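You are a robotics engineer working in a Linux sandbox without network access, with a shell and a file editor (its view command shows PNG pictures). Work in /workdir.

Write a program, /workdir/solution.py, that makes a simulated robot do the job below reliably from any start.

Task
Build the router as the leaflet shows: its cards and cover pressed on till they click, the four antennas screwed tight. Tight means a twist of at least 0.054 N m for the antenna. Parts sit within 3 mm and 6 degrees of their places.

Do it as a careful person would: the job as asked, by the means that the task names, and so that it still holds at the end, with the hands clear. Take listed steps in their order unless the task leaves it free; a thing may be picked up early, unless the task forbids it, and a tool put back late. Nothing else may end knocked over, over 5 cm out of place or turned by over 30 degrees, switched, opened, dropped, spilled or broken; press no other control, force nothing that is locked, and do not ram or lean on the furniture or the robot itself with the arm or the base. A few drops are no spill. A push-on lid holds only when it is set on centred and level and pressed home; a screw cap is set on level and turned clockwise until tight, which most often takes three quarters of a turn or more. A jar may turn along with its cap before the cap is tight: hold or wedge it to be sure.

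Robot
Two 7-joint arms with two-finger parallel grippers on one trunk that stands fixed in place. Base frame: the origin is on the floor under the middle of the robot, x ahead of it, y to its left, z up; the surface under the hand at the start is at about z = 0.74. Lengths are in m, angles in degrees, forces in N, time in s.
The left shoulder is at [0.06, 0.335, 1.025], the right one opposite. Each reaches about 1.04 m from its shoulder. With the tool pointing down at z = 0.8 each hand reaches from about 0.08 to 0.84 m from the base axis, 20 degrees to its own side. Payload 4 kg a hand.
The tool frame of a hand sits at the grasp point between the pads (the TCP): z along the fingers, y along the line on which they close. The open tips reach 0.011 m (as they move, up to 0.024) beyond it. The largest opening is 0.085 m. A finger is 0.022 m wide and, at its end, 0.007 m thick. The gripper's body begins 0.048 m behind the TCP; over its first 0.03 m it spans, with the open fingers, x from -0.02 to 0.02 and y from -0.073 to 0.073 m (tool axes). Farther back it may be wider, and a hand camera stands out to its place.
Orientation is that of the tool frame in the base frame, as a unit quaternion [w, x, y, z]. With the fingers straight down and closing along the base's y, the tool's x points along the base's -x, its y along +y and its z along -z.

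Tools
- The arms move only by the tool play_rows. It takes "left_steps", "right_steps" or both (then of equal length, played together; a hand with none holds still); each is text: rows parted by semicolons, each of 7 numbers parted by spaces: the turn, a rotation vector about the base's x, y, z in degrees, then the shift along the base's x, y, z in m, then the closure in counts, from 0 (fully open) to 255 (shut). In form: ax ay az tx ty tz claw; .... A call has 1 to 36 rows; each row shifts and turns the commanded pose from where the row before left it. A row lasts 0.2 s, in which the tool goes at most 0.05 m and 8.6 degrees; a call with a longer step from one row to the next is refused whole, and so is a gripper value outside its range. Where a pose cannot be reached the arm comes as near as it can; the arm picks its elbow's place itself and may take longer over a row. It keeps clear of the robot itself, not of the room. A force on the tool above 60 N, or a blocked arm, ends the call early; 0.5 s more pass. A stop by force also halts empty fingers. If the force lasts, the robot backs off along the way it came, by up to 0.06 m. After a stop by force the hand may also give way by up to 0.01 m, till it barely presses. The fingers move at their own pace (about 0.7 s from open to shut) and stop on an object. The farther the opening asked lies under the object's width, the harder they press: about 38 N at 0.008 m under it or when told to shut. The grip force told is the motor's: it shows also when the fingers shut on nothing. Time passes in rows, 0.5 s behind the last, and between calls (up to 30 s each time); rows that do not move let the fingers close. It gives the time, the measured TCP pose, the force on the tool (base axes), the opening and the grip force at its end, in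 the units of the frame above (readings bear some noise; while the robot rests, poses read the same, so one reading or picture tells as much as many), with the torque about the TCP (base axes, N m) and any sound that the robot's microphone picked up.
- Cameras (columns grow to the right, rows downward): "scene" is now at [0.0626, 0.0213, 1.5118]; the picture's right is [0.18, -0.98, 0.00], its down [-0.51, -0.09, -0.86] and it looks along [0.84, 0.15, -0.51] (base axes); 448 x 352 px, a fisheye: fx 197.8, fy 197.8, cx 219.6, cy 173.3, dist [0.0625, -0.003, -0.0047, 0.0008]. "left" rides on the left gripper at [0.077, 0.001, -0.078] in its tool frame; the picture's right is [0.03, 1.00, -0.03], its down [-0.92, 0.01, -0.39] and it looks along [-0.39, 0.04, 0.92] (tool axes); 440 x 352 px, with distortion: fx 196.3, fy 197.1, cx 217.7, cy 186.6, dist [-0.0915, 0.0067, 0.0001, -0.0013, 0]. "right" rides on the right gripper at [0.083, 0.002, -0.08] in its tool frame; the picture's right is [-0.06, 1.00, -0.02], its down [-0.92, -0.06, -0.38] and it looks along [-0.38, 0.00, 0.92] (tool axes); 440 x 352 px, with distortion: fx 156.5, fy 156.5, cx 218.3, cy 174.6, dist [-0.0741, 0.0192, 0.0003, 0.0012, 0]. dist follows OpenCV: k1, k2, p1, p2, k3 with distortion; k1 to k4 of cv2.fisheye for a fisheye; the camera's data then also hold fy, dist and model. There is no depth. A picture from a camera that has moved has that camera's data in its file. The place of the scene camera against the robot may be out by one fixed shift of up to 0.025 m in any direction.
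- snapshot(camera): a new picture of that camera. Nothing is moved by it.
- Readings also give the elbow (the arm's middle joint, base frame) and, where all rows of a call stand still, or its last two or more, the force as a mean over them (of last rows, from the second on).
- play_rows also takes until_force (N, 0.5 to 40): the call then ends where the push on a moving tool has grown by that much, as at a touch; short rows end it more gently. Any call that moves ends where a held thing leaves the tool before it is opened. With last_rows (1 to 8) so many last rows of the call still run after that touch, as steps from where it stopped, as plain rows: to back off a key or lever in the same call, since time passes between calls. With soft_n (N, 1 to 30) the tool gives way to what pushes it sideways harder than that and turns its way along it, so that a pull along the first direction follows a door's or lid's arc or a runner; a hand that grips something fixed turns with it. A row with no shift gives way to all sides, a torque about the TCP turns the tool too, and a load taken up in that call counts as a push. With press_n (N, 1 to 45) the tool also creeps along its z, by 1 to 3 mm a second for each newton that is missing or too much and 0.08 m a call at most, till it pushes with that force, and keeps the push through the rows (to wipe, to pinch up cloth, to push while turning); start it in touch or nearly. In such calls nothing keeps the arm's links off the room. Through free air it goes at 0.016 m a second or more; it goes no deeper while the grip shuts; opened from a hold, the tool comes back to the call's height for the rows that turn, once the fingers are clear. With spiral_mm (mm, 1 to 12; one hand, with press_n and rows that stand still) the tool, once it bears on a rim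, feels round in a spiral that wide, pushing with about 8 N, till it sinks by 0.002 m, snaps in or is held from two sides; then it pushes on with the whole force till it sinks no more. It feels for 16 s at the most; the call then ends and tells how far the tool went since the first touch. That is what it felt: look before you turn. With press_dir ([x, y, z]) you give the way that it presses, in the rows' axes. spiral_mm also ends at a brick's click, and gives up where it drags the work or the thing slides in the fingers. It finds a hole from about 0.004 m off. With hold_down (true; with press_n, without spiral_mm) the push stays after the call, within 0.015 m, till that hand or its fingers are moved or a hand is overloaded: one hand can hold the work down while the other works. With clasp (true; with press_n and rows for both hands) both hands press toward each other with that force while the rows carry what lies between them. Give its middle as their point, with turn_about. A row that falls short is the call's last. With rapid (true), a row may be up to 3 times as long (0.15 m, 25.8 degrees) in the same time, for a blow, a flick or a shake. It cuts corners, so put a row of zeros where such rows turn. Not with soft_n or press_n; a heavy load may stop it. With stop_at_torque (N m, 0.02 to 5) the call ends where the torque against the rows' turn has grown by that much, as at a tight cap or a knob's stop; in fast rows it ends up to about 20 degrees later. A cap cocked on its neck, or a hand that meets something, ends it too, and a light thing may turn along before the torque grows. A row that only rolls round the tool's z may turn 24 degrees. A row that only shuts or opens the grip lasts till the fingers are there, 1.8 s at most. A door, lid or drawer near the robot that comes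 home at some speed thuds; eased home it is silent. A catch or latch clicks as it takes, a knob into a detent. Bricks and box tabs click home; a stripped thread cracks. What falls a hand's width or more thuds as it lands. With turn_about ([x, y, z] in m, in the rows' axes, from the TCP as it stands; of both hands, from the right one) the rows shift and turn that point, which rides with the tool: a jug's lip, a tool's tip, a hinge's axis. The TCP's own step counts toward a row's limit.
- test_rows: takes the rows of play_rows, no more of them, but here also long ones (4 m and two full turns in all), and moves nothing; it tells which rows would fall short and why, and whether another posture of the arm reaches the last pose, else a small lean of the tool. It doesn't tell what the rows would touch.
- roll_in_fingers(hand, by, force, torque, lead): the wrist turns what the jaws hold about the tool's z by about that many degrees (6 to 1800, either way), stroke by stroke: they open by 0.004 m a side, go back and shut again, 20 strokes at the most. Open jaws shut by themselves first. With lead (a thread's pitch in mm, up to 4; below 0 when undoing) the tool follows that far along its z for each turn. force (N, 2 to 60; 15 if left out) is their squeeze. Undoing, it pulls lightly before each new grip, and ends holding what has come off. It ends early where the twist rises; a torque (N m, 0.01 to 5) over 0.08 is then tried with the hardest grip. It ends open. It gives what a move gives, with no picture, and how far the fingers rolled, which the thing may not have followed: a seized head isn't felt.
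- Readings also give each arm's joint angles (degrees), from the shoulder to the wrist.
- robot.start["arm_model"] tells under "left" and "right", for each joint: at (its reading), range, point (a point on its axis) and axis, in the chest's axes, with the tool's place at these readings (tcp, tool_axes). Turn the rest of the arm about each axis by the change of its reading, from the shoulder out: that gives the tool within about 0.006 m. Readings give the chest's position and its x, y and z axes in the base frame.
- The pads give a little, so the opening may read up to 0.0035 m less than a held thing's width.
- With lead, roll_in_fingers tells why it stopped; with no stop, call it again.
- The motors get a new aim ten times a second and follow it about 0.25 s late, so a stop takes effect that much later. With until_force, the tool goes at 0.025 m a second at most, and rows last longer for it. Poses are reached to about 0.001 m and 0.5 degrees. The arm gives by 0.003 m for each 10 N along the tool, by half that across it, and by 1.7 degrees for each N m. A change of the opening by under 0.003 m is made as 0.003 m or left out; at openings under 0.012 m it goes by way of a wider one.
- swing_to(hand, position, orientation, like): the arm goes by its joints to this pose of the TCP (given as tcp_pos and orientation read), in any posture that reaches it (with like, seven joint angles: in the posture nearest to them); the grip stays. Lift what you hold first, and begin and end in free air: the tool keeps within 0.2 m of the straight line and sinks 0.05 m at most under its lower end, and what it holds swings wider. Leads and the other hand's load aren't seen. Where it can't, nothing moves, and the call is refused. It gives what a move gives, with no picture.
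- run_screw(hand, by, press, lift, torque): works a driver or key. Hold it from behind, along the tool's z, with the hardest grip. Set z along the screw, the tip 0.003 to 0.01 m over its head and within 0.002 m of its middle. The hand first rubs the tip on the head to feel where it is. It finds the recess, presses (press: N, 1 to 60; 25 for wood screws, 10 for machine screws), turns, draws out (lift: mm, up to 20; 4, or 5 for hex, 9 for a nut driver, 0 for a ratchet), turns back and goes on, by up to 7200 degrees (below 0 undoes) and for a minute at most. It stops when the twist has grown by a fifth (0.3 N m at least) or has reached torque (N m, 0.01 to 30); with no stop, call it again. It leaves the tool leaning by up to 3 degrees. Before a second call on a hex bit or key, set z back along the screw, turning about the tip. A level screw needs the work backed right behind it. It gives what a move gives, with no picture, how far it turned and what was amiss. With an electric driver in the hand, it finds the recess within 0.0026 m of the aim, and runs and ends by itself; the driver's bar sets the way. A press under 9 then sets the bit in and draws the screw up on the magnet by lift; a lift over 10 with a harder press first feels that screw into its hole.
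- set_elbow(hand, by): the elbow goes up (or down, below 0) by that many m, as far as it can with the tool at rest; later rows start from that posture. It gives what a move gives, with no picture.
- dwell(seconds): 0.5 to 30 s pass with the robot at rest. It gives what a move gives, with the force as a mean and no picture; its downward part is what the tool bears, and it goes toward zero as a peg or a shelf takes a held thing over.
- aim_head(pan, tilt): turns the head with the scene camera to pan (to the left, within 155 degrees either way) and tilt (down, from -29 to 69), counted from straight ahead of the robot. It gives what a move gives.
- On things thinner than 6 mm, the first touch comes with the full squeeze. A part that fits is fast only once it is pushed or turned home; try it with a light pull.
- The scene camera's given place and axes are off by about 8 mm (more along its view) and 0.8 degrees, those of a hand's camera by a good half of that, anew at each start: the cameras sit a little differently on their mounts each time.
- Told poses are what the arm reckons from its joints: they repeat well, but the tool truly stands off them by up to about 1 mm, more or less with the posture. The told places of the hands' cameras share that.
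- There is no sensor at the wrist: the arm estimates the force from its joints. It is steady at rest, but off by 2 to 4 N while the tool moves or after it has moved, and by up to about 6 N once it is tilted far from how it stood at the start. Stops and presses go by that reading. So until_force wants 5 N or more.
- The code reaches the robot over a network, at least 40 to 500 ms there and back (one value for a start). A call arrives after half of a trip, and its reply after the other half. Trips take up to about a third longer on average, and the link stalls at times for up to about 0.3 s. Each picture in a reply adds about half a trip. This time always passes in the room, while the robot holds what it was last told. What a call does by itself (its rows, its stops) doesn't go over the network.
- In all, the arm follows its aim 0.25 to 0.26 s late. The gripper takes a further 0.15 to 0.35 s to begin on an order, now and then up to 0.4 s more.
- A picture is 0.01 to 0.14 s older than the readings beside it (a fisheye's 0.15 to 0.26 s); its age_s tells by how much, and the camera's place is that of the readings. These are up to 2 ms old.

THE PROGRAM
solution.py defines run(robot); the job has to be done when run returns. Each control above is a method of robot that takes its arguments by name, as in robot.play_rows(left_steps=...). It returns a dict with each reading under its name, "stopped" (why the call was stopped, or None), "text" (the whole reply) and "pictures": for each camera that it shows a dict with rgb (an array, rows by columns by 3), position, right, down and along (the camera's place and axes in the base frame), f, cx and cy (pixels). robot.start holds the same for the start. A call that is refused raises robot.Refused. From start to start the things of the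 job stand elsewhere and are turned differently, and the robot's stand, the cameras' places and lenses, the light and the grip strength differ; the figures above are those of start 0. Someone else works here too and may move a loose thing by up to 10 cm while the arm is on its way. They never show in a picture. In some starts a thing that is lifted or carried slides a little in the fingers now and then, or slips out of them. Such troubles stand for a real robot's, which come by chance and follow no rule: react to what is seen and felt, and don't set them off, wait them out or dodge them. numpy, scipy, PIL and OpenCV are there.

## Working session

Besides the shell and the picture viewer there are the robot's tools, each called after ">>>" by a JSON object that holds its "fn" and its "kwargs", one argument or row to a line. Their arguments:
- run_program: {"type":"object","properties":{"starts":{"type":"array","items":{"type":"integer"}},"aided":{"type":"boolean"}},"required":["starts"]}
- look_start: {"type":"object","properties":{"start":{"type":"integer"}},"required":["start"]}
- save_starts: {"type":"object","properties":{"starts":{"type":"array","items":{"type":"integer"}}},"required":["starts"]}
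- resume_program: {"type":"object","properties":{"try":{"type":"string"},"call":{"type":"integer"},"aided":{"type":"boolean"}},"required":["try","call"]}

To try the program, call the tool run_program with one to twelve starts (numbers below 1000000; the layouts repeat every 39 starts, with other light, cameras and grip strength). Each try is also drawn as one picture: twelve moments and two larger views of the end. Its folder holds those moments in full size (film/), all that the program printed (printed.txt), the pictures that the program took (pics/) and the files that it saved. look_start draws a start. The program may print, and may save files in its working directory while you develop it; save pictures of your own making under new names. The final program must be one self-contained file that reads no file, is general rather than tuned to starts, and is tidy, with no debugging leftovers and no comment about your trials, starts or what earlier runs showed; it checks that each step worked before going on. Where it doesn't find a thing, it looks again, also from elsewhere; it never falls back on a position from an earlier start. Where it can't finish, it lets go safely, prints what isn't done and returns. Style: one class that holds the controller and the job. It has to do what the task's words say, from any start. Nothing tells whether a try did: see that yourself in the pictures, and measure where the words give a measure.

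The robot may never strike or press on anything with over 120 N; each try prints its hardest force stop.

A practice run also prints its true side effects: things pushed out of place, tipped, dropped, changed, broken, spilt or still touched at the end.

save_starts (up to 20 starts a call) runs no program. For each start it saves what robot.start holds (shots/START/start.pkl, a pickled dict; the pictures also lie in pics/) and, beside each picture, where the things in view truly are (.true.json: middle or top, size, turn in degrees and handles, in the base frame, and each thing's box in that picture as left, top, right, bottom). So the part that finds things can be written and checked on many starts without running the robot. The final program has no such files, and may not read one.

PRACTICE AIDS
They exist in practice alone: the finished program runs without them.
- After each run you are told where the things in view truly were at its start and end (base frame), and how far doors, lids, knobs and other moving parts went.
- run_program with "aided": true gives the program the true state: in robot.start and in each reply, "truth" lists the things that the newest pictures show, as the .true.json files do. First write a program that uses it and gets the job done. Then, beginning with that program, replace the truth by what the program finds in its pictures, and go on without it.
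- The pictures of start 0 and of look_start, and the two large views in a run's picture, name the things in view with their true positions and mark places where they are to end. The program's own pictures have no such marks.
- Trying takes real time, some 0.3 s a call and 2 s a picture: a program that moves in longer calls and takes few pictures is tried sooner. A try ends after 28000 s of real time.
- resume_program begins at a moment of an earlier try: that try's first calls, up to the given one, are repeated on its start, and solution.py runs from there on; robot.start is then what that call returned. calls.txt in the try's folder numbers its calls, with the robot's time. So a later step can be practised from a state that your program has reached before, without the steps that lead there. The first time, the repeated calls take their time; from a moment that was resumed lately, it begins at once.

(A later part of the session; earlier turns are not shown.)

```bash
cd /workdir && ls && wc -l src/*.py && cat mk.sh && cat src/a_geo.py src/b_shapes.py
```

```text
ant.py
base.py
cal.pkl
cal.py
chk.py
dev_log.py
dev_survey.py
e1.py
ed.py
fin.py
fit0.py
geo.py
lab.py
lg.sh
m3.py
m9b.pkl
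m9d.pkl
mk.sh
mont.py
old
parts.pkl
parts.py
pics
runs
shots
showlog.py
sm.py
solution.py
src
start0
t1.py
t10.py
t11.py
t12.py
t13.py
t14.py
t15.py
t16.py
t17.py
t18.py
t2.py
t3.py
t4.py
t5.py
t6.py
t7.py
t8.py
t9.py
tplan.py
v
x1.py
  136 src/a_geo.py
  174 src/b_shapes.py
  185 src/c_fit.py
  129 src/d_search.py
  671 src/e_class.py
 1295 total
#!/bin/bash
# mk.sh [extra python line or file]
cd /workdir; cat src/*.py dev_log.py > solution.py
if [ -f "$1" ]; then cat "$1" >> solution.py; else echo "$1" >> solution.py; fi
python -c "import solution"; python chk.py
"""Builds the router that the leaflet shows. Lengths are in mm, angles in degrees, forces in N."""
import functools
import itertools
import math
from types import SimpleNamespace as Record

import cv2
import numpy as np
from numpy.linalg import inv, norm
from scipy.sparse import csr_matrix
from scipy.spatial.transform import Rotation


# ---------------------------------------------------------------- geometry

def frame(shift=(0, 0, 0), turn=(0, 0, 0)):
    """A pose as a 4 x 4 matrix, from a position and a rotation vector."""
    pose = np.eye(4)
    pose[:3, :3] = cv2.Rodrigues(np.radians(np.array(turn, float)))[0]
    pose[:3, 3] = shift
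    return pose


def spin(angle):
    return frame(turn=(0, 0, angle))


def nod(angle):
    return frame(turn=(0, angle, 0))


def raised(pose, height):
    return frame((0, 0, height)) @ pose


def placed(pose, position):
    return frame(position - pose[:3, 3]) @ pose


def twist(pose):
    """Position and rotation vector of a pose, as six numbers."""
    return np.r_[pose[:3, 3], Rotation.from_matrix(pose[:3, :3]).as_rotvec(degrees=True)]


def step_between(start, end):
    """Shift and turn from one pose to another, in the base's axes."""
    return np.r_[end[:3, 3] - start[:3, 3], twist(end @ inv(start))[3:]]


def carry(pose, points):
    return np.asarray(points, float) @ pose[:3, :3].T + pose[:3, 3]


def heading(vector):
    return math.degrees(math.atan2(vector[1], vector[0]))


def tilt(pose):
    return math.degrees(math.acos(np.clip(pose[2, 2], -1, 1)))


def bend(start, end):
    """The shortest rotation that takes one unit vector to another, as a rotation vector."""
    axis = np.cross(start, end)
    return axis / (norm(axis) + 1e-12) * math.degrees(math.atan2(norm(axis), np.dot(start, end)))


def grounded(pose, size):
    """The pose of a part of some size that is turned about so and rests on a face, with its middle over the origin."""
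    axis = np.abs(pose[2, :3]).argmax()
    pose = frame(turn=bend(pose[:3, axis] * np.sign(pose[2, axis]), UP)) @ pose
    return placed(pose, (size[axis] * UP - size[2] * pose[:3, 2]) / 2)


def rising(tool):
    """The steepest way up along which a hand's pads slide past what is between them."""
    way = UP - tool[:3, 1] * tool[2, 1]
    return way / norm(way)


def fingertip(opening):
    """How far the fingertips reach beyond the TCP."""
    return math.sqrt(57.15 ** 2 - (opening / 2 - 5.1) ** 2) - 33


HANDS = {"right": -1, "left": 1}
UP = np.array([0.0, 0.0, 1.0])
DOWN = nod(180)
WIDE = 85.0
CUBE = np.array(list(itertools.product((-1, 1), repeat=3)))


def block(*spans):
    """A box from its spans in x, y and z, as the matrix that takes the cube of +-1 to it."""
    box = np.diag([*np.ptp(spans, axis=1) / 2, 1])
    box[:3, 3] = np.mean(spans, axis=1)
    return box


def gaps(ours, theirs, enough=15.0):
    """How far each of our boxes stays from the nearest of theirs, up to `enough`; below 0 where they overlap."""
    nearest = np.full(ours.shape[:-2], float(enough))
    ours, theirs = ours.reshape(-1, 4, 4)[:, :3], theirs.reshape(-1, 4, 4)[:, :3]
    extents = np.abs(ours[:, None, :, :3]).sum(3) + np.abs(theirs[..., :3]).sum(2)
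    one, other = np.nonzero((np.abs(ours[:, None, :, 3] - theirs[..., 3]) - extents).max(2) < enough)
    halves = np.concatenate([ours[one, :, :3], theirs[other, :, :3]], axis=2)
    edges = halves.swapaxes(1, 2)
    axes = np.concatenate([edges, np.cross(edges[:, :3, None], edges[:, None, 3:]).reshape(-1, 9, 3)], axis=1) + 1e-9
    axes /= norm(axes, axis=2, keepdims=True)
    apart = np.abs(axes @ (ours[one] - theirs[other])[..., 3:])[..., 0] - np.abs(axes @ halves).sum(2)
    np.minimum.at(nearest.reshape(-1), one, apart.max(1))
    return nearest


def beyond(box, points):
    """For each of a box's six faces, whether all the points lie outside it, or nearly."""
    half = norm(box[:3, :3], axis=0)
    local = carry(inv(box), points) * half
    return np.r_[local.min(0), -local.max(0)] > np.tile(half, 2) - 4.5


def may_hide(box, other, eye):
    """Whether a box may stand between an eye and another box."""
    return not ((beyond(other, carry(box, CUBE)) & ~beyond(other, [eye])).any()
                or beyond(box, [*carry(other, CUBE), eye]).any())


@functools.cache
def gripper(opening):
    """The hand as boxes in the tool's frame: pads, their slanting backs, knuckles, body, wrist and camera."""
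    tip = frame((0, opening / 2, fingertip(opening)))
    finger = [block((-11, 11), (0, 7.3), (-38, 0)), frame((0, 7.3, 0), (24, 0, 0)) @ block((-9, 9), (-7, 0), (-44, 0)),
              block((-14, 14), (-1, 25), (-62, -40))]
    return np.array([np.diag([1, side, 1, 1]) @ tip @ box for box in finger for side in (-1, 1)]
                    + [block((-20, 20), (-74, 74), (-80, tip[2, 3] - 59)),
                       block((-42, 42), (-45, 45), (-330, -78)), block((40, 102), (-23, 23), (-108, -70))])


# ---------------------------------------------------------------- shapes

def oblong(width, depth, x=0, y=0):
    return np.array([[-width, -depth], [width, -depth], [width, depth], [-width, depth]]) / 2 + (x, y)


def circle(width, x=0, y=0):
    angles = np.radians(np.arange(0, 360, 30))
    return np.c_[np.cos(angles), np.sin(angles)] * width * 0.51 + (x, y)


def notched(width, depth, notch, x=0, y=0):
    ring = oblong(width, depth, x, y)
    return np.r_[ring[:2], ring[2] - [(0, notch), (notch, notch), (notch, 0)], ring[3:]]


def solid(*layers):
    """A drawable shape from upright prisms: (foot, top, the top's patch, the walls' patch, outlines).

    A patch is an area of one colour, named by that colour; walls that face different ways are patches of their own.
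    """
    faces = []
    for foot, top, lid, wall, rings in layers:
        for ring in rings if wall else ():
            for a, b in zip(ring, np.roll(ring, -1, 0)):
                normal = np.array([b[1] - a[1], a[0] - b[0], 0]) / norm(b - a)
                way = round(heading(normal) / 90) % 4 if len(ring) < 12 else 0
                faces.append(([np.array([[*a, foot], [*b, foot], [*b, top], [*a, top]])], normal, f"{wall} {way}"))
        if wall and foot == layers[0][0]:
            faces.append(([np.c_[ring, np.zeros(len(ring))] for ring in rings], -UP, f"{wall} under"))
        if lid:
            faces.append(([np.c_[ring, np.full(len(ring), top)] for ring in rings], UP, lid))
    outlines, normals, patches = zip(*faces)
    names = list(dict.fromkeys(("ground",) + patches))
    counter = itertools.count()
    rings = [[np.array([next(counter) for _ in ring]) for ring in face] for face in outlines]
    middles = np.array([face[0].mean(0) for face in outlines])
    return Record(points=np.vstack(sum(outlines, [])), rings=rings, first=[face[0][0] for face in rings],
                  normal=np.array(normals), middle=middles, level=(middles * normals).sum(1), names=names,
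                  heights=np.array([face[0][[0, -1], 2] for face in outlines]),
                  patch=np.array([names.index(name) for name in patches]))


def painted(height, *patterns):
    return [(height, height, patch, None, rings) for patch, *rings in patterns]


def card_shape(colour, length):
    return solid((0, 3, colour + " base", colour, [oblong(30, length)]),
                 (3, 9, "white", "steel", [oblong(29.4, length - 0.6)]),
                 *painted(9, (colour, oblong(23.4, length - 8.6)), ("white stripe", oblong(18.5, length / 5 - 0.2))))


def sink_shape(colour, width, height, fins):
    return solid((0, 3.5, colour + " shaded", colour + " base", [oblong(width, width)]),
                 (3.5, height, colour, colour, [oblong(1.4, width - 0.3, x) for x in np.linspace(-1, 1, fins) * (width / 2 - 0.7)]))


def board_shape():
    pads, rims = [], []
    for patch, (width, depth, x, y) in SOCKETS.items():
        pads.append((patch, oblong(width + 1.1, depth + 1.1, x, y)))
        rims += [oblong(width + 4.1, depth + 4.1, x, y), pads[-1][1][::-1]]
    can = [oblong(21.7, 29.7, -14, -21)]
    return solid((0, 2, "green", "green", [notched(181, 102, 12)]), *painted(2.3, *pads),
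                 (2.3, 5.4, "black", "black", rims), (2.3, 5.4, None, "steel", can), (5.4, 16, "white", "steel", can))


def shell_shape():
    outline = oblong(248, 158.6)
    pockets = [notched(183, 104.3, 12, *BAY), oblong(38.5, 69.3, *BATTERY_POCKET), oblong(57.5, 11.4, *GUIDE_SLOT)]
    corner = np.array([(0, 0), (0, -17.5), (6.5, -17.5), (6.5, 6.5), (-17.5, 6.5), (-17.5, 0)]) + (125.5, 80.5)
    clamps = [(corner * (x, y))[::x * y] for x in (-1, 1) for y in (-1, 1)]
    return solid((0, 11.5, "black", "black", clamps), (0, 11.5, None, "white", [outline]),
                 (11.5, DECK, None, "white", [outline]),
                 *painted(FLOOR, ("white floor", *pockets[:2]), ("steel slot", pockets[2])),
                 (FLOOR, DECK, None, "white pocket", [ring[::-1] for ring in pockets]),
                 *painted(DECK, ("white", outline, *pockets)),
                 (DECK, LIP, "white lip", "white lip", [oblong(242, 128, 0, -12.2), oblong(238, 124, 0, -12.2)[::-1]]),
                 (DECK, 25.2, "yellow", "yellow", [circle(5, *stud) for stud in STUDS]))


def shell_blocks():
    decks = [((-124, 124), (47, 80)), ((-124, 124), (-80, -57.3)), ((-124, -115.8), (-80, 80)), ((67.2, 124), (-80, 80))]
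    lips = [((-121, 121), (y, y + 2)) for y in (-76.2, 49.8)] + [((x, x + 2), (-76, 52)) for x in (-121, 119)]
    return [((-132, 132), (-87, 87), (0, 11.5)), ((-96, 96), (65, 70.5), (DECK, 25.2)),
            *[(*deck, (0, DECK)) for deck in decks], *[(*lip, (DECK, LIP)) for lip in lips]]


def kind(shape, size, base, seats, depth, lows, repeat=180, blocks=None, fixing=None, sway=(12, 12, 8)):
    """A kind of part. Its `seats` lie in the frame of its `base`, `depth` under their rims, and it looks the same
    every `repeat` degrees. The fingers take it by the last of its `blocks`, down to one of `lows` above its foot.
    `fixing` is how it is made fast, and `sway` how far it may be turned about its axes from a first guess."""
    whole = (-size[0] / 2, size[0] / 2), (-size[1] / 2, size[1] / 2), (0, size[2])
    return Record(shape=shape, size=np.array(size, float), box=block(*whole), base=base, seats=seats, depth=depth, lows=lows,
                  repeat=repeat, blocks=np.array([block(*spans) for spans in blocks or [whole]]), fixing=fixing, sway=sway)


def socketed(shape, height, patches, lows, **options):
    return kind(shape, (*SOCKETS[patches[0]][:2], height), "main board",
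                [(*SOCKETS[patch][2:], 2) for patch in patches], 3.4, lows, **options)


def grips(sort, scale, turning):
    """Ways to hold a kind of part, as poses of the tool in its frame; `turning` adds those that can turn it over."""
    found = []
    for turn in range(0, sort.repeat, 90):
        handle = (spin(-turn) @ sort.blocks[-1])[:3] * scale
        half, middle = np.abs(handle[:, :3]).sum(1), handle[:, 3]
        tips = []
        for lean, low, aside in itertools.product(range(-30, 51, 10), sort.lows, (0, -0.45, 0.45) if half[0] > 9 else (0,)):
            sine, cosine = nod(lean)[[0, 2], 2]
            tip = np.array([aside * min(half[0], 24) - 12 * sine * cosine, 0, low * scale + 11 * abs(sine) - middle[2]])
            if aside * lean >= 0:
                tips.append((lean, tip, (lean / (14 if lean > 0 else 8)) ** 2 + (low - sort.lows[0]) / 2 + 8 * abs(aside)))
        for lean, bite in itertools.product((45, -45, 60, 75, 90, -90, 135, -135, 180), (8, 4)) if turning else ():
            way = nod(lean)[:3, 2].round(6)
            tips.append((lean, np.sign(way) * np.maximum(1.5 + 11 * np.abs(way[::-1]) - half, half - bite),
                         14 - bite / 2 + abs(lean) / 15))
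        for lean, tip, cost in tips:
            tool = spin(turn) @ frame(middle + tip) @ nod(lean) @ DOWN @ frame(-UP * fingertip(2 * half[1]))
            found.append(Record(tool=tool, width=2 * half[1], cost=cost + half[1] / 12))
    return found


FIXED = 0.01
FLOOR, DECK, LIP = 9.8, 17.8, 23.0
BAY, BATTERY_POCKET, GUIDE_SLOT = (-24.3, -5.1), (95.3, -5.9), (-24.3, -66.8)
STUDS = [(x, 67.7) for x in (93, 31, -31, -93)]
SOCKETS = {"blue": (30, 42, -63.8, 25.9), "red": (30, 36, -17.8, 25.9), "yellow": (30, 30, 28.1, 25.9),
           "steel back": (22, 22, 70.1, 18.9), "steel front": (22, 22, 26.1, -26), "steel wide": (36, 36, -61.9, -26),
           "grey": (30, 30, 69.1, -27)}
VENTS = [oblong(2.2, 32, x, y) for x in np.linspace(-109.1, 109.1, 32) for y in (-36, 36)]
KINDS = {
    "shell": kind(shell_shape(), (250, 160, LIP), None, [], 0, [], repeat=360, blocks=shell_blocks()),
    "main board": kind(board_shape(), (181, 102, 16), "shell", [(*BAY, FLOOR)], 8, [7], repeat=360,
                       blocks=[((-90.5, 90.5), (-51, 51), (0, 5.4)), ((-25, -3), (-36, -6), (2, 16))]),
    "battery": kind(solid((2.5, 17, "purple edge", "purple", [oblong(35.8, 66.4)]),
                          *painted(19.2, ("purple", oblong(31, 61.5)), ("white", oblong(22.2, 40.2)), ("black", oblong(22.2, 6)))),
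                    (37, 68, 19), "shell", [(*BATTERY_POCKET, FLOOR)], 8, [9.5, 13.7], fixing="push"),
    "blue card": socketed(card_shape("blue", 42), 9, ["blue"], [4.2], fixing="click"),
    "red card": socketed(card_shape("red", 36), 9, ["red"], [4.2], fixing="click"),
    "yellow card": socketed(card_shape("yellow", 30), 9, ["yellow"], [4.2], fixing="click"),
    "copper heat sink": socketed(sink_shape("copper", 36, 18, 9), 18, ["steel wide"], [9, 12]),
    "fan": socketed(solid((0, 12.1, "grey", "black", [oblong(29.4, 29.4)]), *painted(12.1, ("grey blades", circle(25))),
                          *painted(12.6, ("steel", circle(11.5)))), 12, ["grey"], [5, 6.8], repeat=90),
    "light guide": kind(solid((0, 20, "cream", "cream", [oblong(55.8, 8.8)]),
                              *painted(20, ("lime", *[circle(4, x) for x in range(-22, 23, 11)]))),
                        (56, 9, 20), "shell", [(*GUIDE_SLOT, FLOOR + 2)], 6, [9, 12.5], sway=(0.3, 12, 8)),
    "small heat sink": socketed(sink_shape("steel", 22, 15, 6), 15, ["steel back", "steel front"], [7.5, 9.5]),
    "cover": kind(solid((0.5, 18.6, "grey", "grey", [oblong(247.5, 133)]), *painted(18.6, ("black", *VENTS)),
                        (18.6, 31, "grey handle", "grey handle", [oblong(124.5, 20.5)])),
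                  (250, 136, 31), "shell", [(0, -12.2, DECK)], 5, [21], fixing="click",
                  blocks=[((-125, 125), (-68, 68), (0, 19)), ((-62, 62), (-10.3, 10.3), (19, 31))]),
    "antenna": kind(solid((0, 20, "black", "black", [circle(12.2)]), (20, 137.3, "black", "black", [circle(11.2)]),
                          (137.3, 140, "black tip", "black", [circle(7.5)])),
                    (13, 13, 140), "shell", [(*stud, DECK + 3) for stud in STUDS], 5, [116], repeat=15,
                    fixing="screw", sway=(3, 3, FIXED),
                    blocks=[((-6.5, 6.5), (-6.5, 6.5), (0, 105)), ((-6, 6), (-6, 6), (105, 140))]),
}
BENCH = np.array([block((-900, 900), (-400, 600), (-60, -8)), block((-440, 440), (-208, 132), (-60, 0)),
                  *[block((x - 4, x + 4), (-176, -107), (0, 10)) for x in (232, 341)],
                  *[block((x - 10, x + 10), (45, 65), (0, 14)) for x in (-384, -323, -262, -201)]])
LEAFLET = frame((0, 125, 0), (55, 0, 0)) @ block((-330, 330), (0, 320), (-200, 0))
UNSEEN = block((-560, -150), (-210, 170), (0, 145))
SPOTS = list(itertools.product(range(-510, 511, 170), (-140, 50)))
FACES = [np.eye(4), nod(90), frame(turn=(90, 0, 0)), DOWN]
SHADED = ("shaded", "0", "1", "2", "3")
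COLOURS = {"ground": (0, 0, 0), "white": (1, 1, 1.03), "steel": (0.85, 0.85, 0.88), "grey": (0.33, 0.32, 0.34),
           "black": (0.17, 0.17, 0.18), "cream": (1.02, 1.02, 0.92), "lime": (0.45, 0.8, 0.45), "green": (0.25, 0.52, 0.28),
           "blue": (0.22, 0.5, 0.95), "red": (0.95, 0.2, 0.17), "yellow": (1.05, 0.88, 0.25), "purple": (0.5, 0.37, 0.72),
           "copper": (0.85, 0.43, 0.17)}
```

```bash
cd /workdir && cat src/c_fit.py src/d_search.py
```

```text
# ---------------------------------------------------------------- matching shapes to pictures

def camera_pose(picture):
    pose = frame(np.array(picture["position"]) * 1000)
    pose[:3, :3] = Rotation.from_matrix(np.c_[picture["right"], picture["down"], picture["along"]]).as_matrix()
    return pose


def straighten(picture):
    """A picture without its lens distortion; `told` is where the robot believes the camera to be."""
    height, width = picture["rgb"].shape[:2]
    focal, middle = picture["f"], np.array([width / 2 + 30, height / 2 + 24])
    lens = np.array([[focal, 0, picture["cx"]], [0, picture.get("fy", focal), picture["cy"]], [0, 0, 1]])
    pinhole = np.array([[focal, 0, middle[0]], [0, focal, middle[1]], [0, 0, 1]])
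    u, v = cv2.initUndistortRectifyMap(lens, np.array(picture.get("dist", [0] * 5), float), None, pinhole,
                                       (width + 60, height + 48), cv2.CV_32FC1)
    rgb = cv2.remap(picture["rgb"].astype(np.float32), u, v, cv2.INTER_CUBIC, borderMode=cv2.BORDER_REPLICATE)
    clear = ((u > 1) & (v > 1) & (u < width - 2) & (v < height - 2)).astype(np.uint8)
    told = camera_pose(picture)
    return Record(rgb=rgb, clear=clear, focal=focal, middle=middle, told=told, camera=told)


def project(view, points):
    seen = carry(inv(view.camera), points)
    return seen[..., :2] / np.maximum(seen[..., 2:], 5) * view.focal + view.middle


def plan_view(view, plane, half_width, half_depth, pitch, clear):
    """A view redrawn as a map of a plane (columns along its x, rows along its y), and where the map is valid."""
    x, y = np.meshgrid(np.arange(-half_width, half_width + pitch / 2, pitch),
                       np.arange(-half_depth, half_depth + pitch / 2, pitch))
    pixels = project(view, carry(plane, np.dstack([x, y, 0 * x]))).astype(np.float32)
    return (cv2.remap(view.rgb, pixels, None, cv2.INTER_CUBIC, borderMode=cv2.BORDER_REPLICATE),
            cv2.remap(clear, pixels, None, cv2.INTER_NEAREST))


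def shadow(view, blocks):
    """The pixels of a view that these blocks cover."""
    covered = np.zeros_like(view.clear)
    for box in blocks:
        corners = carry(box, CUBE)
        if carry(inv(view.camera), corners)[:, 2].max() > 5:
            cv2.fillConvexPoly(covered, cv2.convexHull(np.round(project(view, corners)).astype(np.int32)), 1)
    return covered


def blur(image, width):
    if width < 0.05:
        return image
    return cv2.GaussianBlur(image, (0, 0), width, borderType=cv2.BORDER_REPLICATE).reshape(image.shape)


def render(shape, seen, scale, view, softness):
    """Draws a shape whose pose in the camera's frame is `seen`: each patch's share in each pixel."""
    points = carry(seen, shape.points * scale)
    depth = np.maximum(points[:, 2], 5)
    pixels = points[:, :2] / depth[:, None] * view.focal + view.middle
    margin = int(4 * softness + 5)
    low = np.maximum(pixels.min(0).astype(int) - margin, 0)
    high = np.minimum(pixels.max(0).astype(int) + margin + 1, view.clear.shape[::-1])
    width, height = map(int, high - low)
    if min(width, height) < 12 or depth.max() < 20:
        return None
    fine = 4 if width * height < 20000 else 3
    corners = np.round(((pixels - low + 0.5) * fine - 0.5) * 16).astype(np.int32)
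    eye = inv(seen)[:3, 3] / scale
    facing = np.flatnonzero(shape.normal @ eye > shape.level)
    below = np.abs(shape.heights[facing] - eye[2]).mean(1).round(3)
    away = norm(shape.middle[facing] - eye, axis=1) * (shape.normal[facing, 2] == 0)
    order = facing[np.lexsort((facing, -away, -below))]
    rank = np.zeros((height * fine, width * fine), np.uint8)
    for number, face in enumerate(order, 1):
        cv2.fillPoly(rank, [corners[ring] for ring in shape.rings[face]], number, cv2.LINE_8, 4)
    patches, codes = np.unique(np.r_[0, shape.patch[order]], return_inverse=True)
    code = cv2.LUT(rank, np.resize(codes, 256).astype(np.uint8))
    share = np.stack([blur(cv2.resize(cv2.compare(code, k, cv2.CMP_EQ), (width, height), interpolation=cv2.INTER_AREA)
                           .astype(np.float32) / 255, softness) for k in range(len(patches))])
    return Record(window=np.s_[low[1]:high[1], low[0]:high[0]], fine=fine, depth=depth, order=order, rank=rank,
                  patches=patches, code=code, share=share, focal=view.focal * fine,
                  middle=(view.middle - low + 0.5) * fine - 0.5)


def colour_in(share, rgb, usable, softness):
    """The colour of each patch that best explains a picture, and its gentle changes from place to place."""
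    weights, flat = (share * usable).reshape(len(share), -1), rgb.reshape(-1, 3)
    area = weights.sum(1)
    mean = (weights @ flat + 1e-3 * flat.mean(0)) / (area[:, None] + 1e-3)
    ridge = 0.02 * area + 0.3
    tones = np.linalg.solve(weights @ weights.T + np.diag(ridge), weights @ flat + ridge[:, None] * mean)
    tones = np.clip(tones, 0, 270).astype(np.float32)
    rest = np.dstack([rgb - np.tensordot(share, tones, (0, 0)), np.ones_like(usable)])
    shades = np.empty(share.shape + (3,), np.float32)
    shades[:] = tones[:, None, None]
    for k, patch in enumerate(share):
        power, reach, floor = (16, 1.0, 0.003) if k == 0 else (4, 1.6, 0.03)
        pure = cv2.pow(patch * (patch > 0.1), power) * usable
        if pure.sum() > 15:
            local = cv2.resize(rest * pure[..., None], None, fx=1 / 3, fy=1 / 3, interpolation=cv2.INTER_AREA)
            local = blur(local, (1 + softness) / 2 * reach)
            shades[k] += cv2.resize(local[..., :3] / (local[..., 3:] + floor), usable.shape[::-1])
    return tones, area, shades


def edge_rates(shape, seen, scale, drawn, shades):
    """How a drawing's colours change with the shape's shift, turn and size; last, how much edge a pixel holds."""
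    code, fine = drawn.code, drawn.fine
    upright, level = np.argwhere(code[:, 1:] != code[:, :-1]), np.argwhere(code[1:] != code[:-1])
    here, there = np.r_[upright, level], np.r_[upright + (0, 1), level + (1, 0)]
    row, column = (here // fine).T
    jump = shades[code[tuple(here.T)], row, column] - shades[code[tuple(there.T)], row, column]
    face = drawn.order[np.maximum(drawn.rank[tuple(here.T)], drawn.rank[tuple(there.T)]).astype(int) - 1]
    ray = np.c_[((here + there)[:, ::-1] / 2 - drawn.middle) / drawn.focal, np.ones(len(here))]
    normal = shape.normal[face] @ seen[:3, :3].T
    depth = (shape.level[face] * scale + normal @ seen[:3, 3]) / np.minimum((normal * ray).sum(1), -1e-4)
    depth = np.clip(depth, np.minimum.reduceat(drawn.depth, shape.first)[face],
                    np.maximum.reduceat(drawn.depth, shape.first)[face])
    spot = carry(inv(seen), ray * depth[:, None])
    across = (there - here)[:, ::-1]
    push = (np.c_[across, -(across * ray[:, :2]).sum(1)] * (drawn.focal / fine ** 2 / depth)[:, None]) @ seen[:3, :3]
    rate = np.c_[push, np.radians(np.cross(spot, push)), (spot * push).sum(1) / 100]
    rates = np.c_[(jump[:, :, None] * rate[:, None]).reshape(-1, 21), np.full(len(here), 1 / fine)]
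    height, width = drawn.share.shape[1:]
    gather = csr_matrix((np.ones(len(here), np.float32), (row * width + column, np.arange(len(here)))),
                        (width * height, len(here)))
    return (gather @ rates.astype(np.float32)).reshape(height, width, 22)


def compare(view, clear, shape, seen, scale, haze):
    """Sets a drawing of the shape against a view: what is left unexplained, and the way to a better pose."""
    softness = math.hypot(0.6, haze)
    drawn = render(shape, seen, scale, view, softness)
    if drawn is None:
        return None
    rgb = blur(view.rgb[drawn.window], haze)
    usable = (blur(clear[drawn.window].astype(np.float32), softness) > 0.97).astype(np.float32)
    if (usable * (1 - drawn.share[0])).sum() < 20:
        return None
    tones, area, shades = colour_in(drawn.share, rgb, usable, softness)
    rest = rgb - np.einsum("kyx,kyxc->yxc", drawn.share, shades)
    rates = blur(edge_rates(shape, seen, scale, drawn, shades), softness)
    near = (rates[..., 21] > 0.01) & (usable > 0)
    if near.sum() < 20:
        return None
    slopes = rates[near][:, :21].reshape(-1, 7)
    error = blur((rest * rest).sum(2), 0.8)[near]
    noise = np.median(error) + 6
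    weighted = slopes * np.repeat(1 / (noise + error / 6) / 4 / (1 + softness ** 2), 3)[:, None]
    return Record(firmness=(weighted.T @ slopes).astype(float), pull=(weighted.T @ rest[near].ravel()).astype(float),
                  drawn=drawn, tones=tones, area=area, rgb=rgb, rest=rest, usable=usable, shades=shades, edges=rates[..., 21])


def fit(shape, pose, scale, sights, spread, hazes, camera_spread=(1e-4,) * 6, guess=None):
    """Moves a shape till its drawings match the views; `sights` pairs each view with its usable pixels.

    `spread` says how far the pose (in its own axes) and the scale (percent) may be off, `camera_spread`
    the same for the camera on its bracket. The pictures are blurred by each of `hazes` in turn.
    """
    first_pose, first_scale, shifted = pose, scale, np.eye(4)
    pose = pose if guess is None else guess
    prior = 1 / np.r_[spread, [1e-4] * (7 - len(spread)), camera_spread] ** 2
    wobble = np.r_[[0.1] * 3, [0.03] * 3, 0.1] ** 2
    for haze in hazes:
        for _ in range(6):
            firmness = np.diag(prior)
            pull = -prior * np.r_[twist(inv(first_pose) @ pose), 100 * math.log(scale / first_scale), twist(shifted)]
            matches = []
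            for view, clear in sights:
                eye = inv(pose) @ view.camera @ shifted
                match = compare(view, clear, shape, inv(eye), scale, haze)
                if match:
                    link = np.eye(7, 13)
                    link[:3, 7:10] = link[3:6, 10:] = -eye[:3, :3]
                    link[:3, 10:] = -np.radians(np.cross(eye[:3, 3], eye[:3, :3].T).T)
                    eased = link.T @ inv(np.eye(7) + match.firmness * wobble)
                    firmness += eased @ match.firmness @ link
                    pull += eased @ match.pull
                    matches.append(match)
            step = np.linalg.solve(firmness, pull) * 1.2
            pose, shifted = pose @ frame(step[:3], step[3:6]), shifted @ frame(step[7:10], step[10:])
            scale *= math.exp(step[6] / 100)
            if np.abs(step).max() < 0.05 + 0.15 * haze:
                break
    return Record(pose=pose, scale=scale, shifted=shifted, matches=matches, doubt=np.sqrt(np.diag(inv(firmness))))


# ---------------------------------------------------------------- searching pictures

def palette(shape, patches):
    words = [shape.names[patch].split() for patch in patches]
    return np.float32([np.multiply(COLOURS[name[0]], 0.55 if name[-1] in SHADED else 1) for name in words])


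def sketch(shape, pose, scale, pitch, reach):
    """A shape as seen from far above: its colours and how much of each pixel it covers."""
    side = 2 * reach + 1
    above = Record(focal=1e4 / pitch, middle=np.array([reach, reach]), clear=np.ones((side, side)))
    drawn = render(shape, inv(frame((0, 0, 1e4), (180, 0, 0))) @ pose, scale, above, 0.7)
    colours, cover = np.zeros((side, side, 3), np.float32), np.zeros((side, side), np.float32)
    cover[drawn.window] = 1 - drawn.share[0]
    colours[drawn.window] = np.tensordot(drawn.share, palette(shape, drawn.patches), (0, 0))
    return (colours / (cover[..., None] + 1e-3))[::-1].copy(), cover[::-1].copy()


def edge_ways(picture):
    """Per pixel the way that an edge runs there (as a doubled angle), much the same for faint and strong edges."""
    slope = (cv2.Scharr(picture, -1, 1, 0) + 1j * cv2.Scharr(picture, -1, 0, 1)) / 32
    way = (slope ** 2).sum(2) / (blur((np.abs(slope) ** 2).sum(2), 1.0) + 0.06 ** 2)
    return blur(np.dstack([way.real, way.imag]), 0.7)


def tints(picture):
    """Per pixel a vector whose direction tells the hue and, more loosely, the brightness."""
    grey = np.maximum(picture.mean(-1, keepdims=True), 0) + 0.1
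    return np.concatenate([(picture + 0.1) / grey - 1, 0.3 * np.log(grey / 0.7), np.full_like(grey, 0.2)], axis=-1)


def likeness(features, pattern, weights):
    """The cosine between a weighted pattern and a map of features, for each place of the pattern's middle."""
    def slide(image, kernel):
        return cv2.filter2D(image, -1, kernel, borderType=cv2.BORDER_REPLICATE)

    common = sum(slide(features[..., k], pattern[..., k] * weights) for k in range(pattern.shape[2]))
    own = ((pattern ** 2).sum(2) * weights).sum()
    return np.maximum(common, 0) / np.sqrt(own * np.maximum(slide((features ** 2).sum(2), weights), 0.3 * own))


def peaks(score, floor, apart, most):
    """The (row, column) of the highest places of a map, some way apart."""
    score, found = score.copy(), []
    while len(found) < most and score.max() > floor:
        row, column = np.unravel_index(score.argmax(), score.shape)
        found.append((row, column))
        cv2.circle(score, (int(column), int(row)), int(apart), -1, -1)
    return found


def scan(view, clear, sort, scale, plane, half, lying=np.eye(4)):
    """Likely poses, with their scores, of a kind of part that lies on a plane within `half` of its origin."""
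    size = np.abs(lying[:3, :3]) @ sort.size * scale
    lying = grounded(lying, sort.size * scale)
    top = plane @ frame(UP * min(size[2], 18))
    pitch = max(size[:2].max() / 60, (view.camera[2, 3] - top[2, 3]) / view.focal)
    half = round(half / pitch) * pitch
    picture, valid = plan_view(view, top, half, half, pitch, clear)
    edges, hues = edge_ways(picture / view.white) * valid[..., None], tints(picture / view.white)
    turns = np.arange(0, 360 if tilt(lying) > 1 else sort.repeat, 10 if size[:2].max() < 100 else 5)
    reach = int(norm(size[:2]) / 2 / pitch) + 6
    scores = np.empty((len(turns), *valid.shape))
    for score, turn in zip(scores, turns):
        colours, cover = sketch(sort.shape, spin(turn) @ lying, scale, pitch, reach)
        outlined = edge_ways(np.dstack([(colours - 0.5) * cover[..., None], 0.4 * cover]))
        score[:] = likeness(edges, outlined, cv2.dilate(cover, np.ones((5, 5)))) * likeness(hues, tints(colours), cover ** 4)
    best = scores.max(0) * (blur(valid.astype(np.float32), size[:2].min() / pitch / 3) > 0.8)
    return [(best[row, column], plane @ frame((column * pitch - half, row * pitch - half, 0))
             @ spin(turns[scores[:, row, column].argmax()]) @ lying)
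            for row, column in peaks(best, 0.1, size[:2].max() / pitch * 0.7, 4)]


def spot_shell(view, plane):
    """The poses that the shell may have: it is the pale oblong on the teal mat, either way round."""
    half, pitch = 450, 3
    picture, valid = plan_view(view, plane, half, half, pitch, view.clear)
    red, green, blue = cv2.split(blur(picture, 1))
    teal = cv2.morphologyEx(((green > 1.25 * red + 5) & (blue > 1.05 * red)) * valid, cv2.MORPH_OPEN, np.ones((5, 5)))
    outlines = cv2.findContours(teal, cv2.RETR_EXTERNAL, cv2.CHAIN_APPROX_SIMPLE)[0]
    if not outlines:
        return []
    mat = cv2.fillConvexPoly(np.zeros_like(teal), cv2.convexHull(max(outlines, key=cv2.contourArea)), 1)
    pale = ((red > 1.8 * np.median(red[teal > 0])) & (green > 1.1 * np.median(green[teal > 0]))) * mat
    pale = cv2.morphologyEx(cv2.morphologyEx(pale, cv2.MORPH_CLOSE, np.ones((3, 3))), cv2.MORPH_OPEN, np.ones((15, 15)))
    for outline in cv2.findContours(pale, cv2.RETR_EXTERNAL, cv2.CHAIN_APPROX_SIMPLE)[0]:
        middle, size, turn = cv2.minAreaRect(outline)
        if np.allclose(np.sort(size)[::-1] * pitch, KINDS["shell"].size[:2], rtol=0.2):
            pose = plane @ frame((*(np.array(middle) * pitch - half), 0)) @ spin(turn + 90 * (size[0] < size[1]))
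            return [pose, pose @ spin(180)]
    return []


def spot_rods(sights, scale, plane, half):
    """Likely poses, with their scores, of antennas that stand on a plane: they are thin and dark in every view."""
    x, y, z = np.meshgrid(np.arange(-half, half, 2.5), np.arange(-half, half, 2.5), np.linspace(12, 134, 12) * scale)
    points = carry(plane, np.stack([x, y, z], axis=-1)).reshape(len(x), -1, 3)
    votes = []
    for view, clear in sights:
        green = blur(view.rgb[..., 1] / view.white[1], 0.7)
        side = 2 * round(view.focal / 11) + 1
        around = cv2.morphologyEx(green, cv2.MORPH_CLOSE, np.ones((side, side)))
        dark = np.where(clear, np.clip((1 - green / (around + 0.01)) * 2.2, 0, 1) * (green < 0.42), 0.4)
        pixels = project(view, points).astype(np.float32)
        votes.append(cv2.remap(dark.astype(np.float32), pixels, None, cv2.INTER_LINEAR, borderValue=0.4).reshape(x.shape))
    score = blur(np.prod(votes, axis=0).mean(2), 0.8)
    return [(score[spot], plane @ frame((x[spot][0], y[spot][0], 0))) for spot in peaks(score, 0.1, 6, 8)]


def resemblance(shape, pose, scale, sights):
    """How much the views look like the shape in this pose, by edges and by hues: from 0 to 1, for the worst view."""
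    def cosine(one, other, weights):
        common, own, others = (((a * b).sum(2) * weights).sum() for a, b in ((one, other), (one, one), (other, other)))
        return max(common, 0) / math.sqrt(own * others + 1e-9)

    scores = []
    for view, clear in sights:
        match = compare(view, clear, shape, inv(view.camera) @ pose, scale, 0.5)
        if match is None:
            return 0
        cover = 1 - match.drawn.share[0]
        seen = match.rgb / view.white
        drawn = np.tensordot(match.drawn.share, palette(shape, match.drawn.patches), (0, 0))
        drawn += (1 - cover[..., None]) * match.shades[0] / view.white
        scores.append(cosine(edge_ways(seen), edge_ways(drawn), match.usable * (cover > 0.1))
                      * cosine(tints(seen), tints(drawn), match.usable * cover ** 4))
    return min(scores)
```

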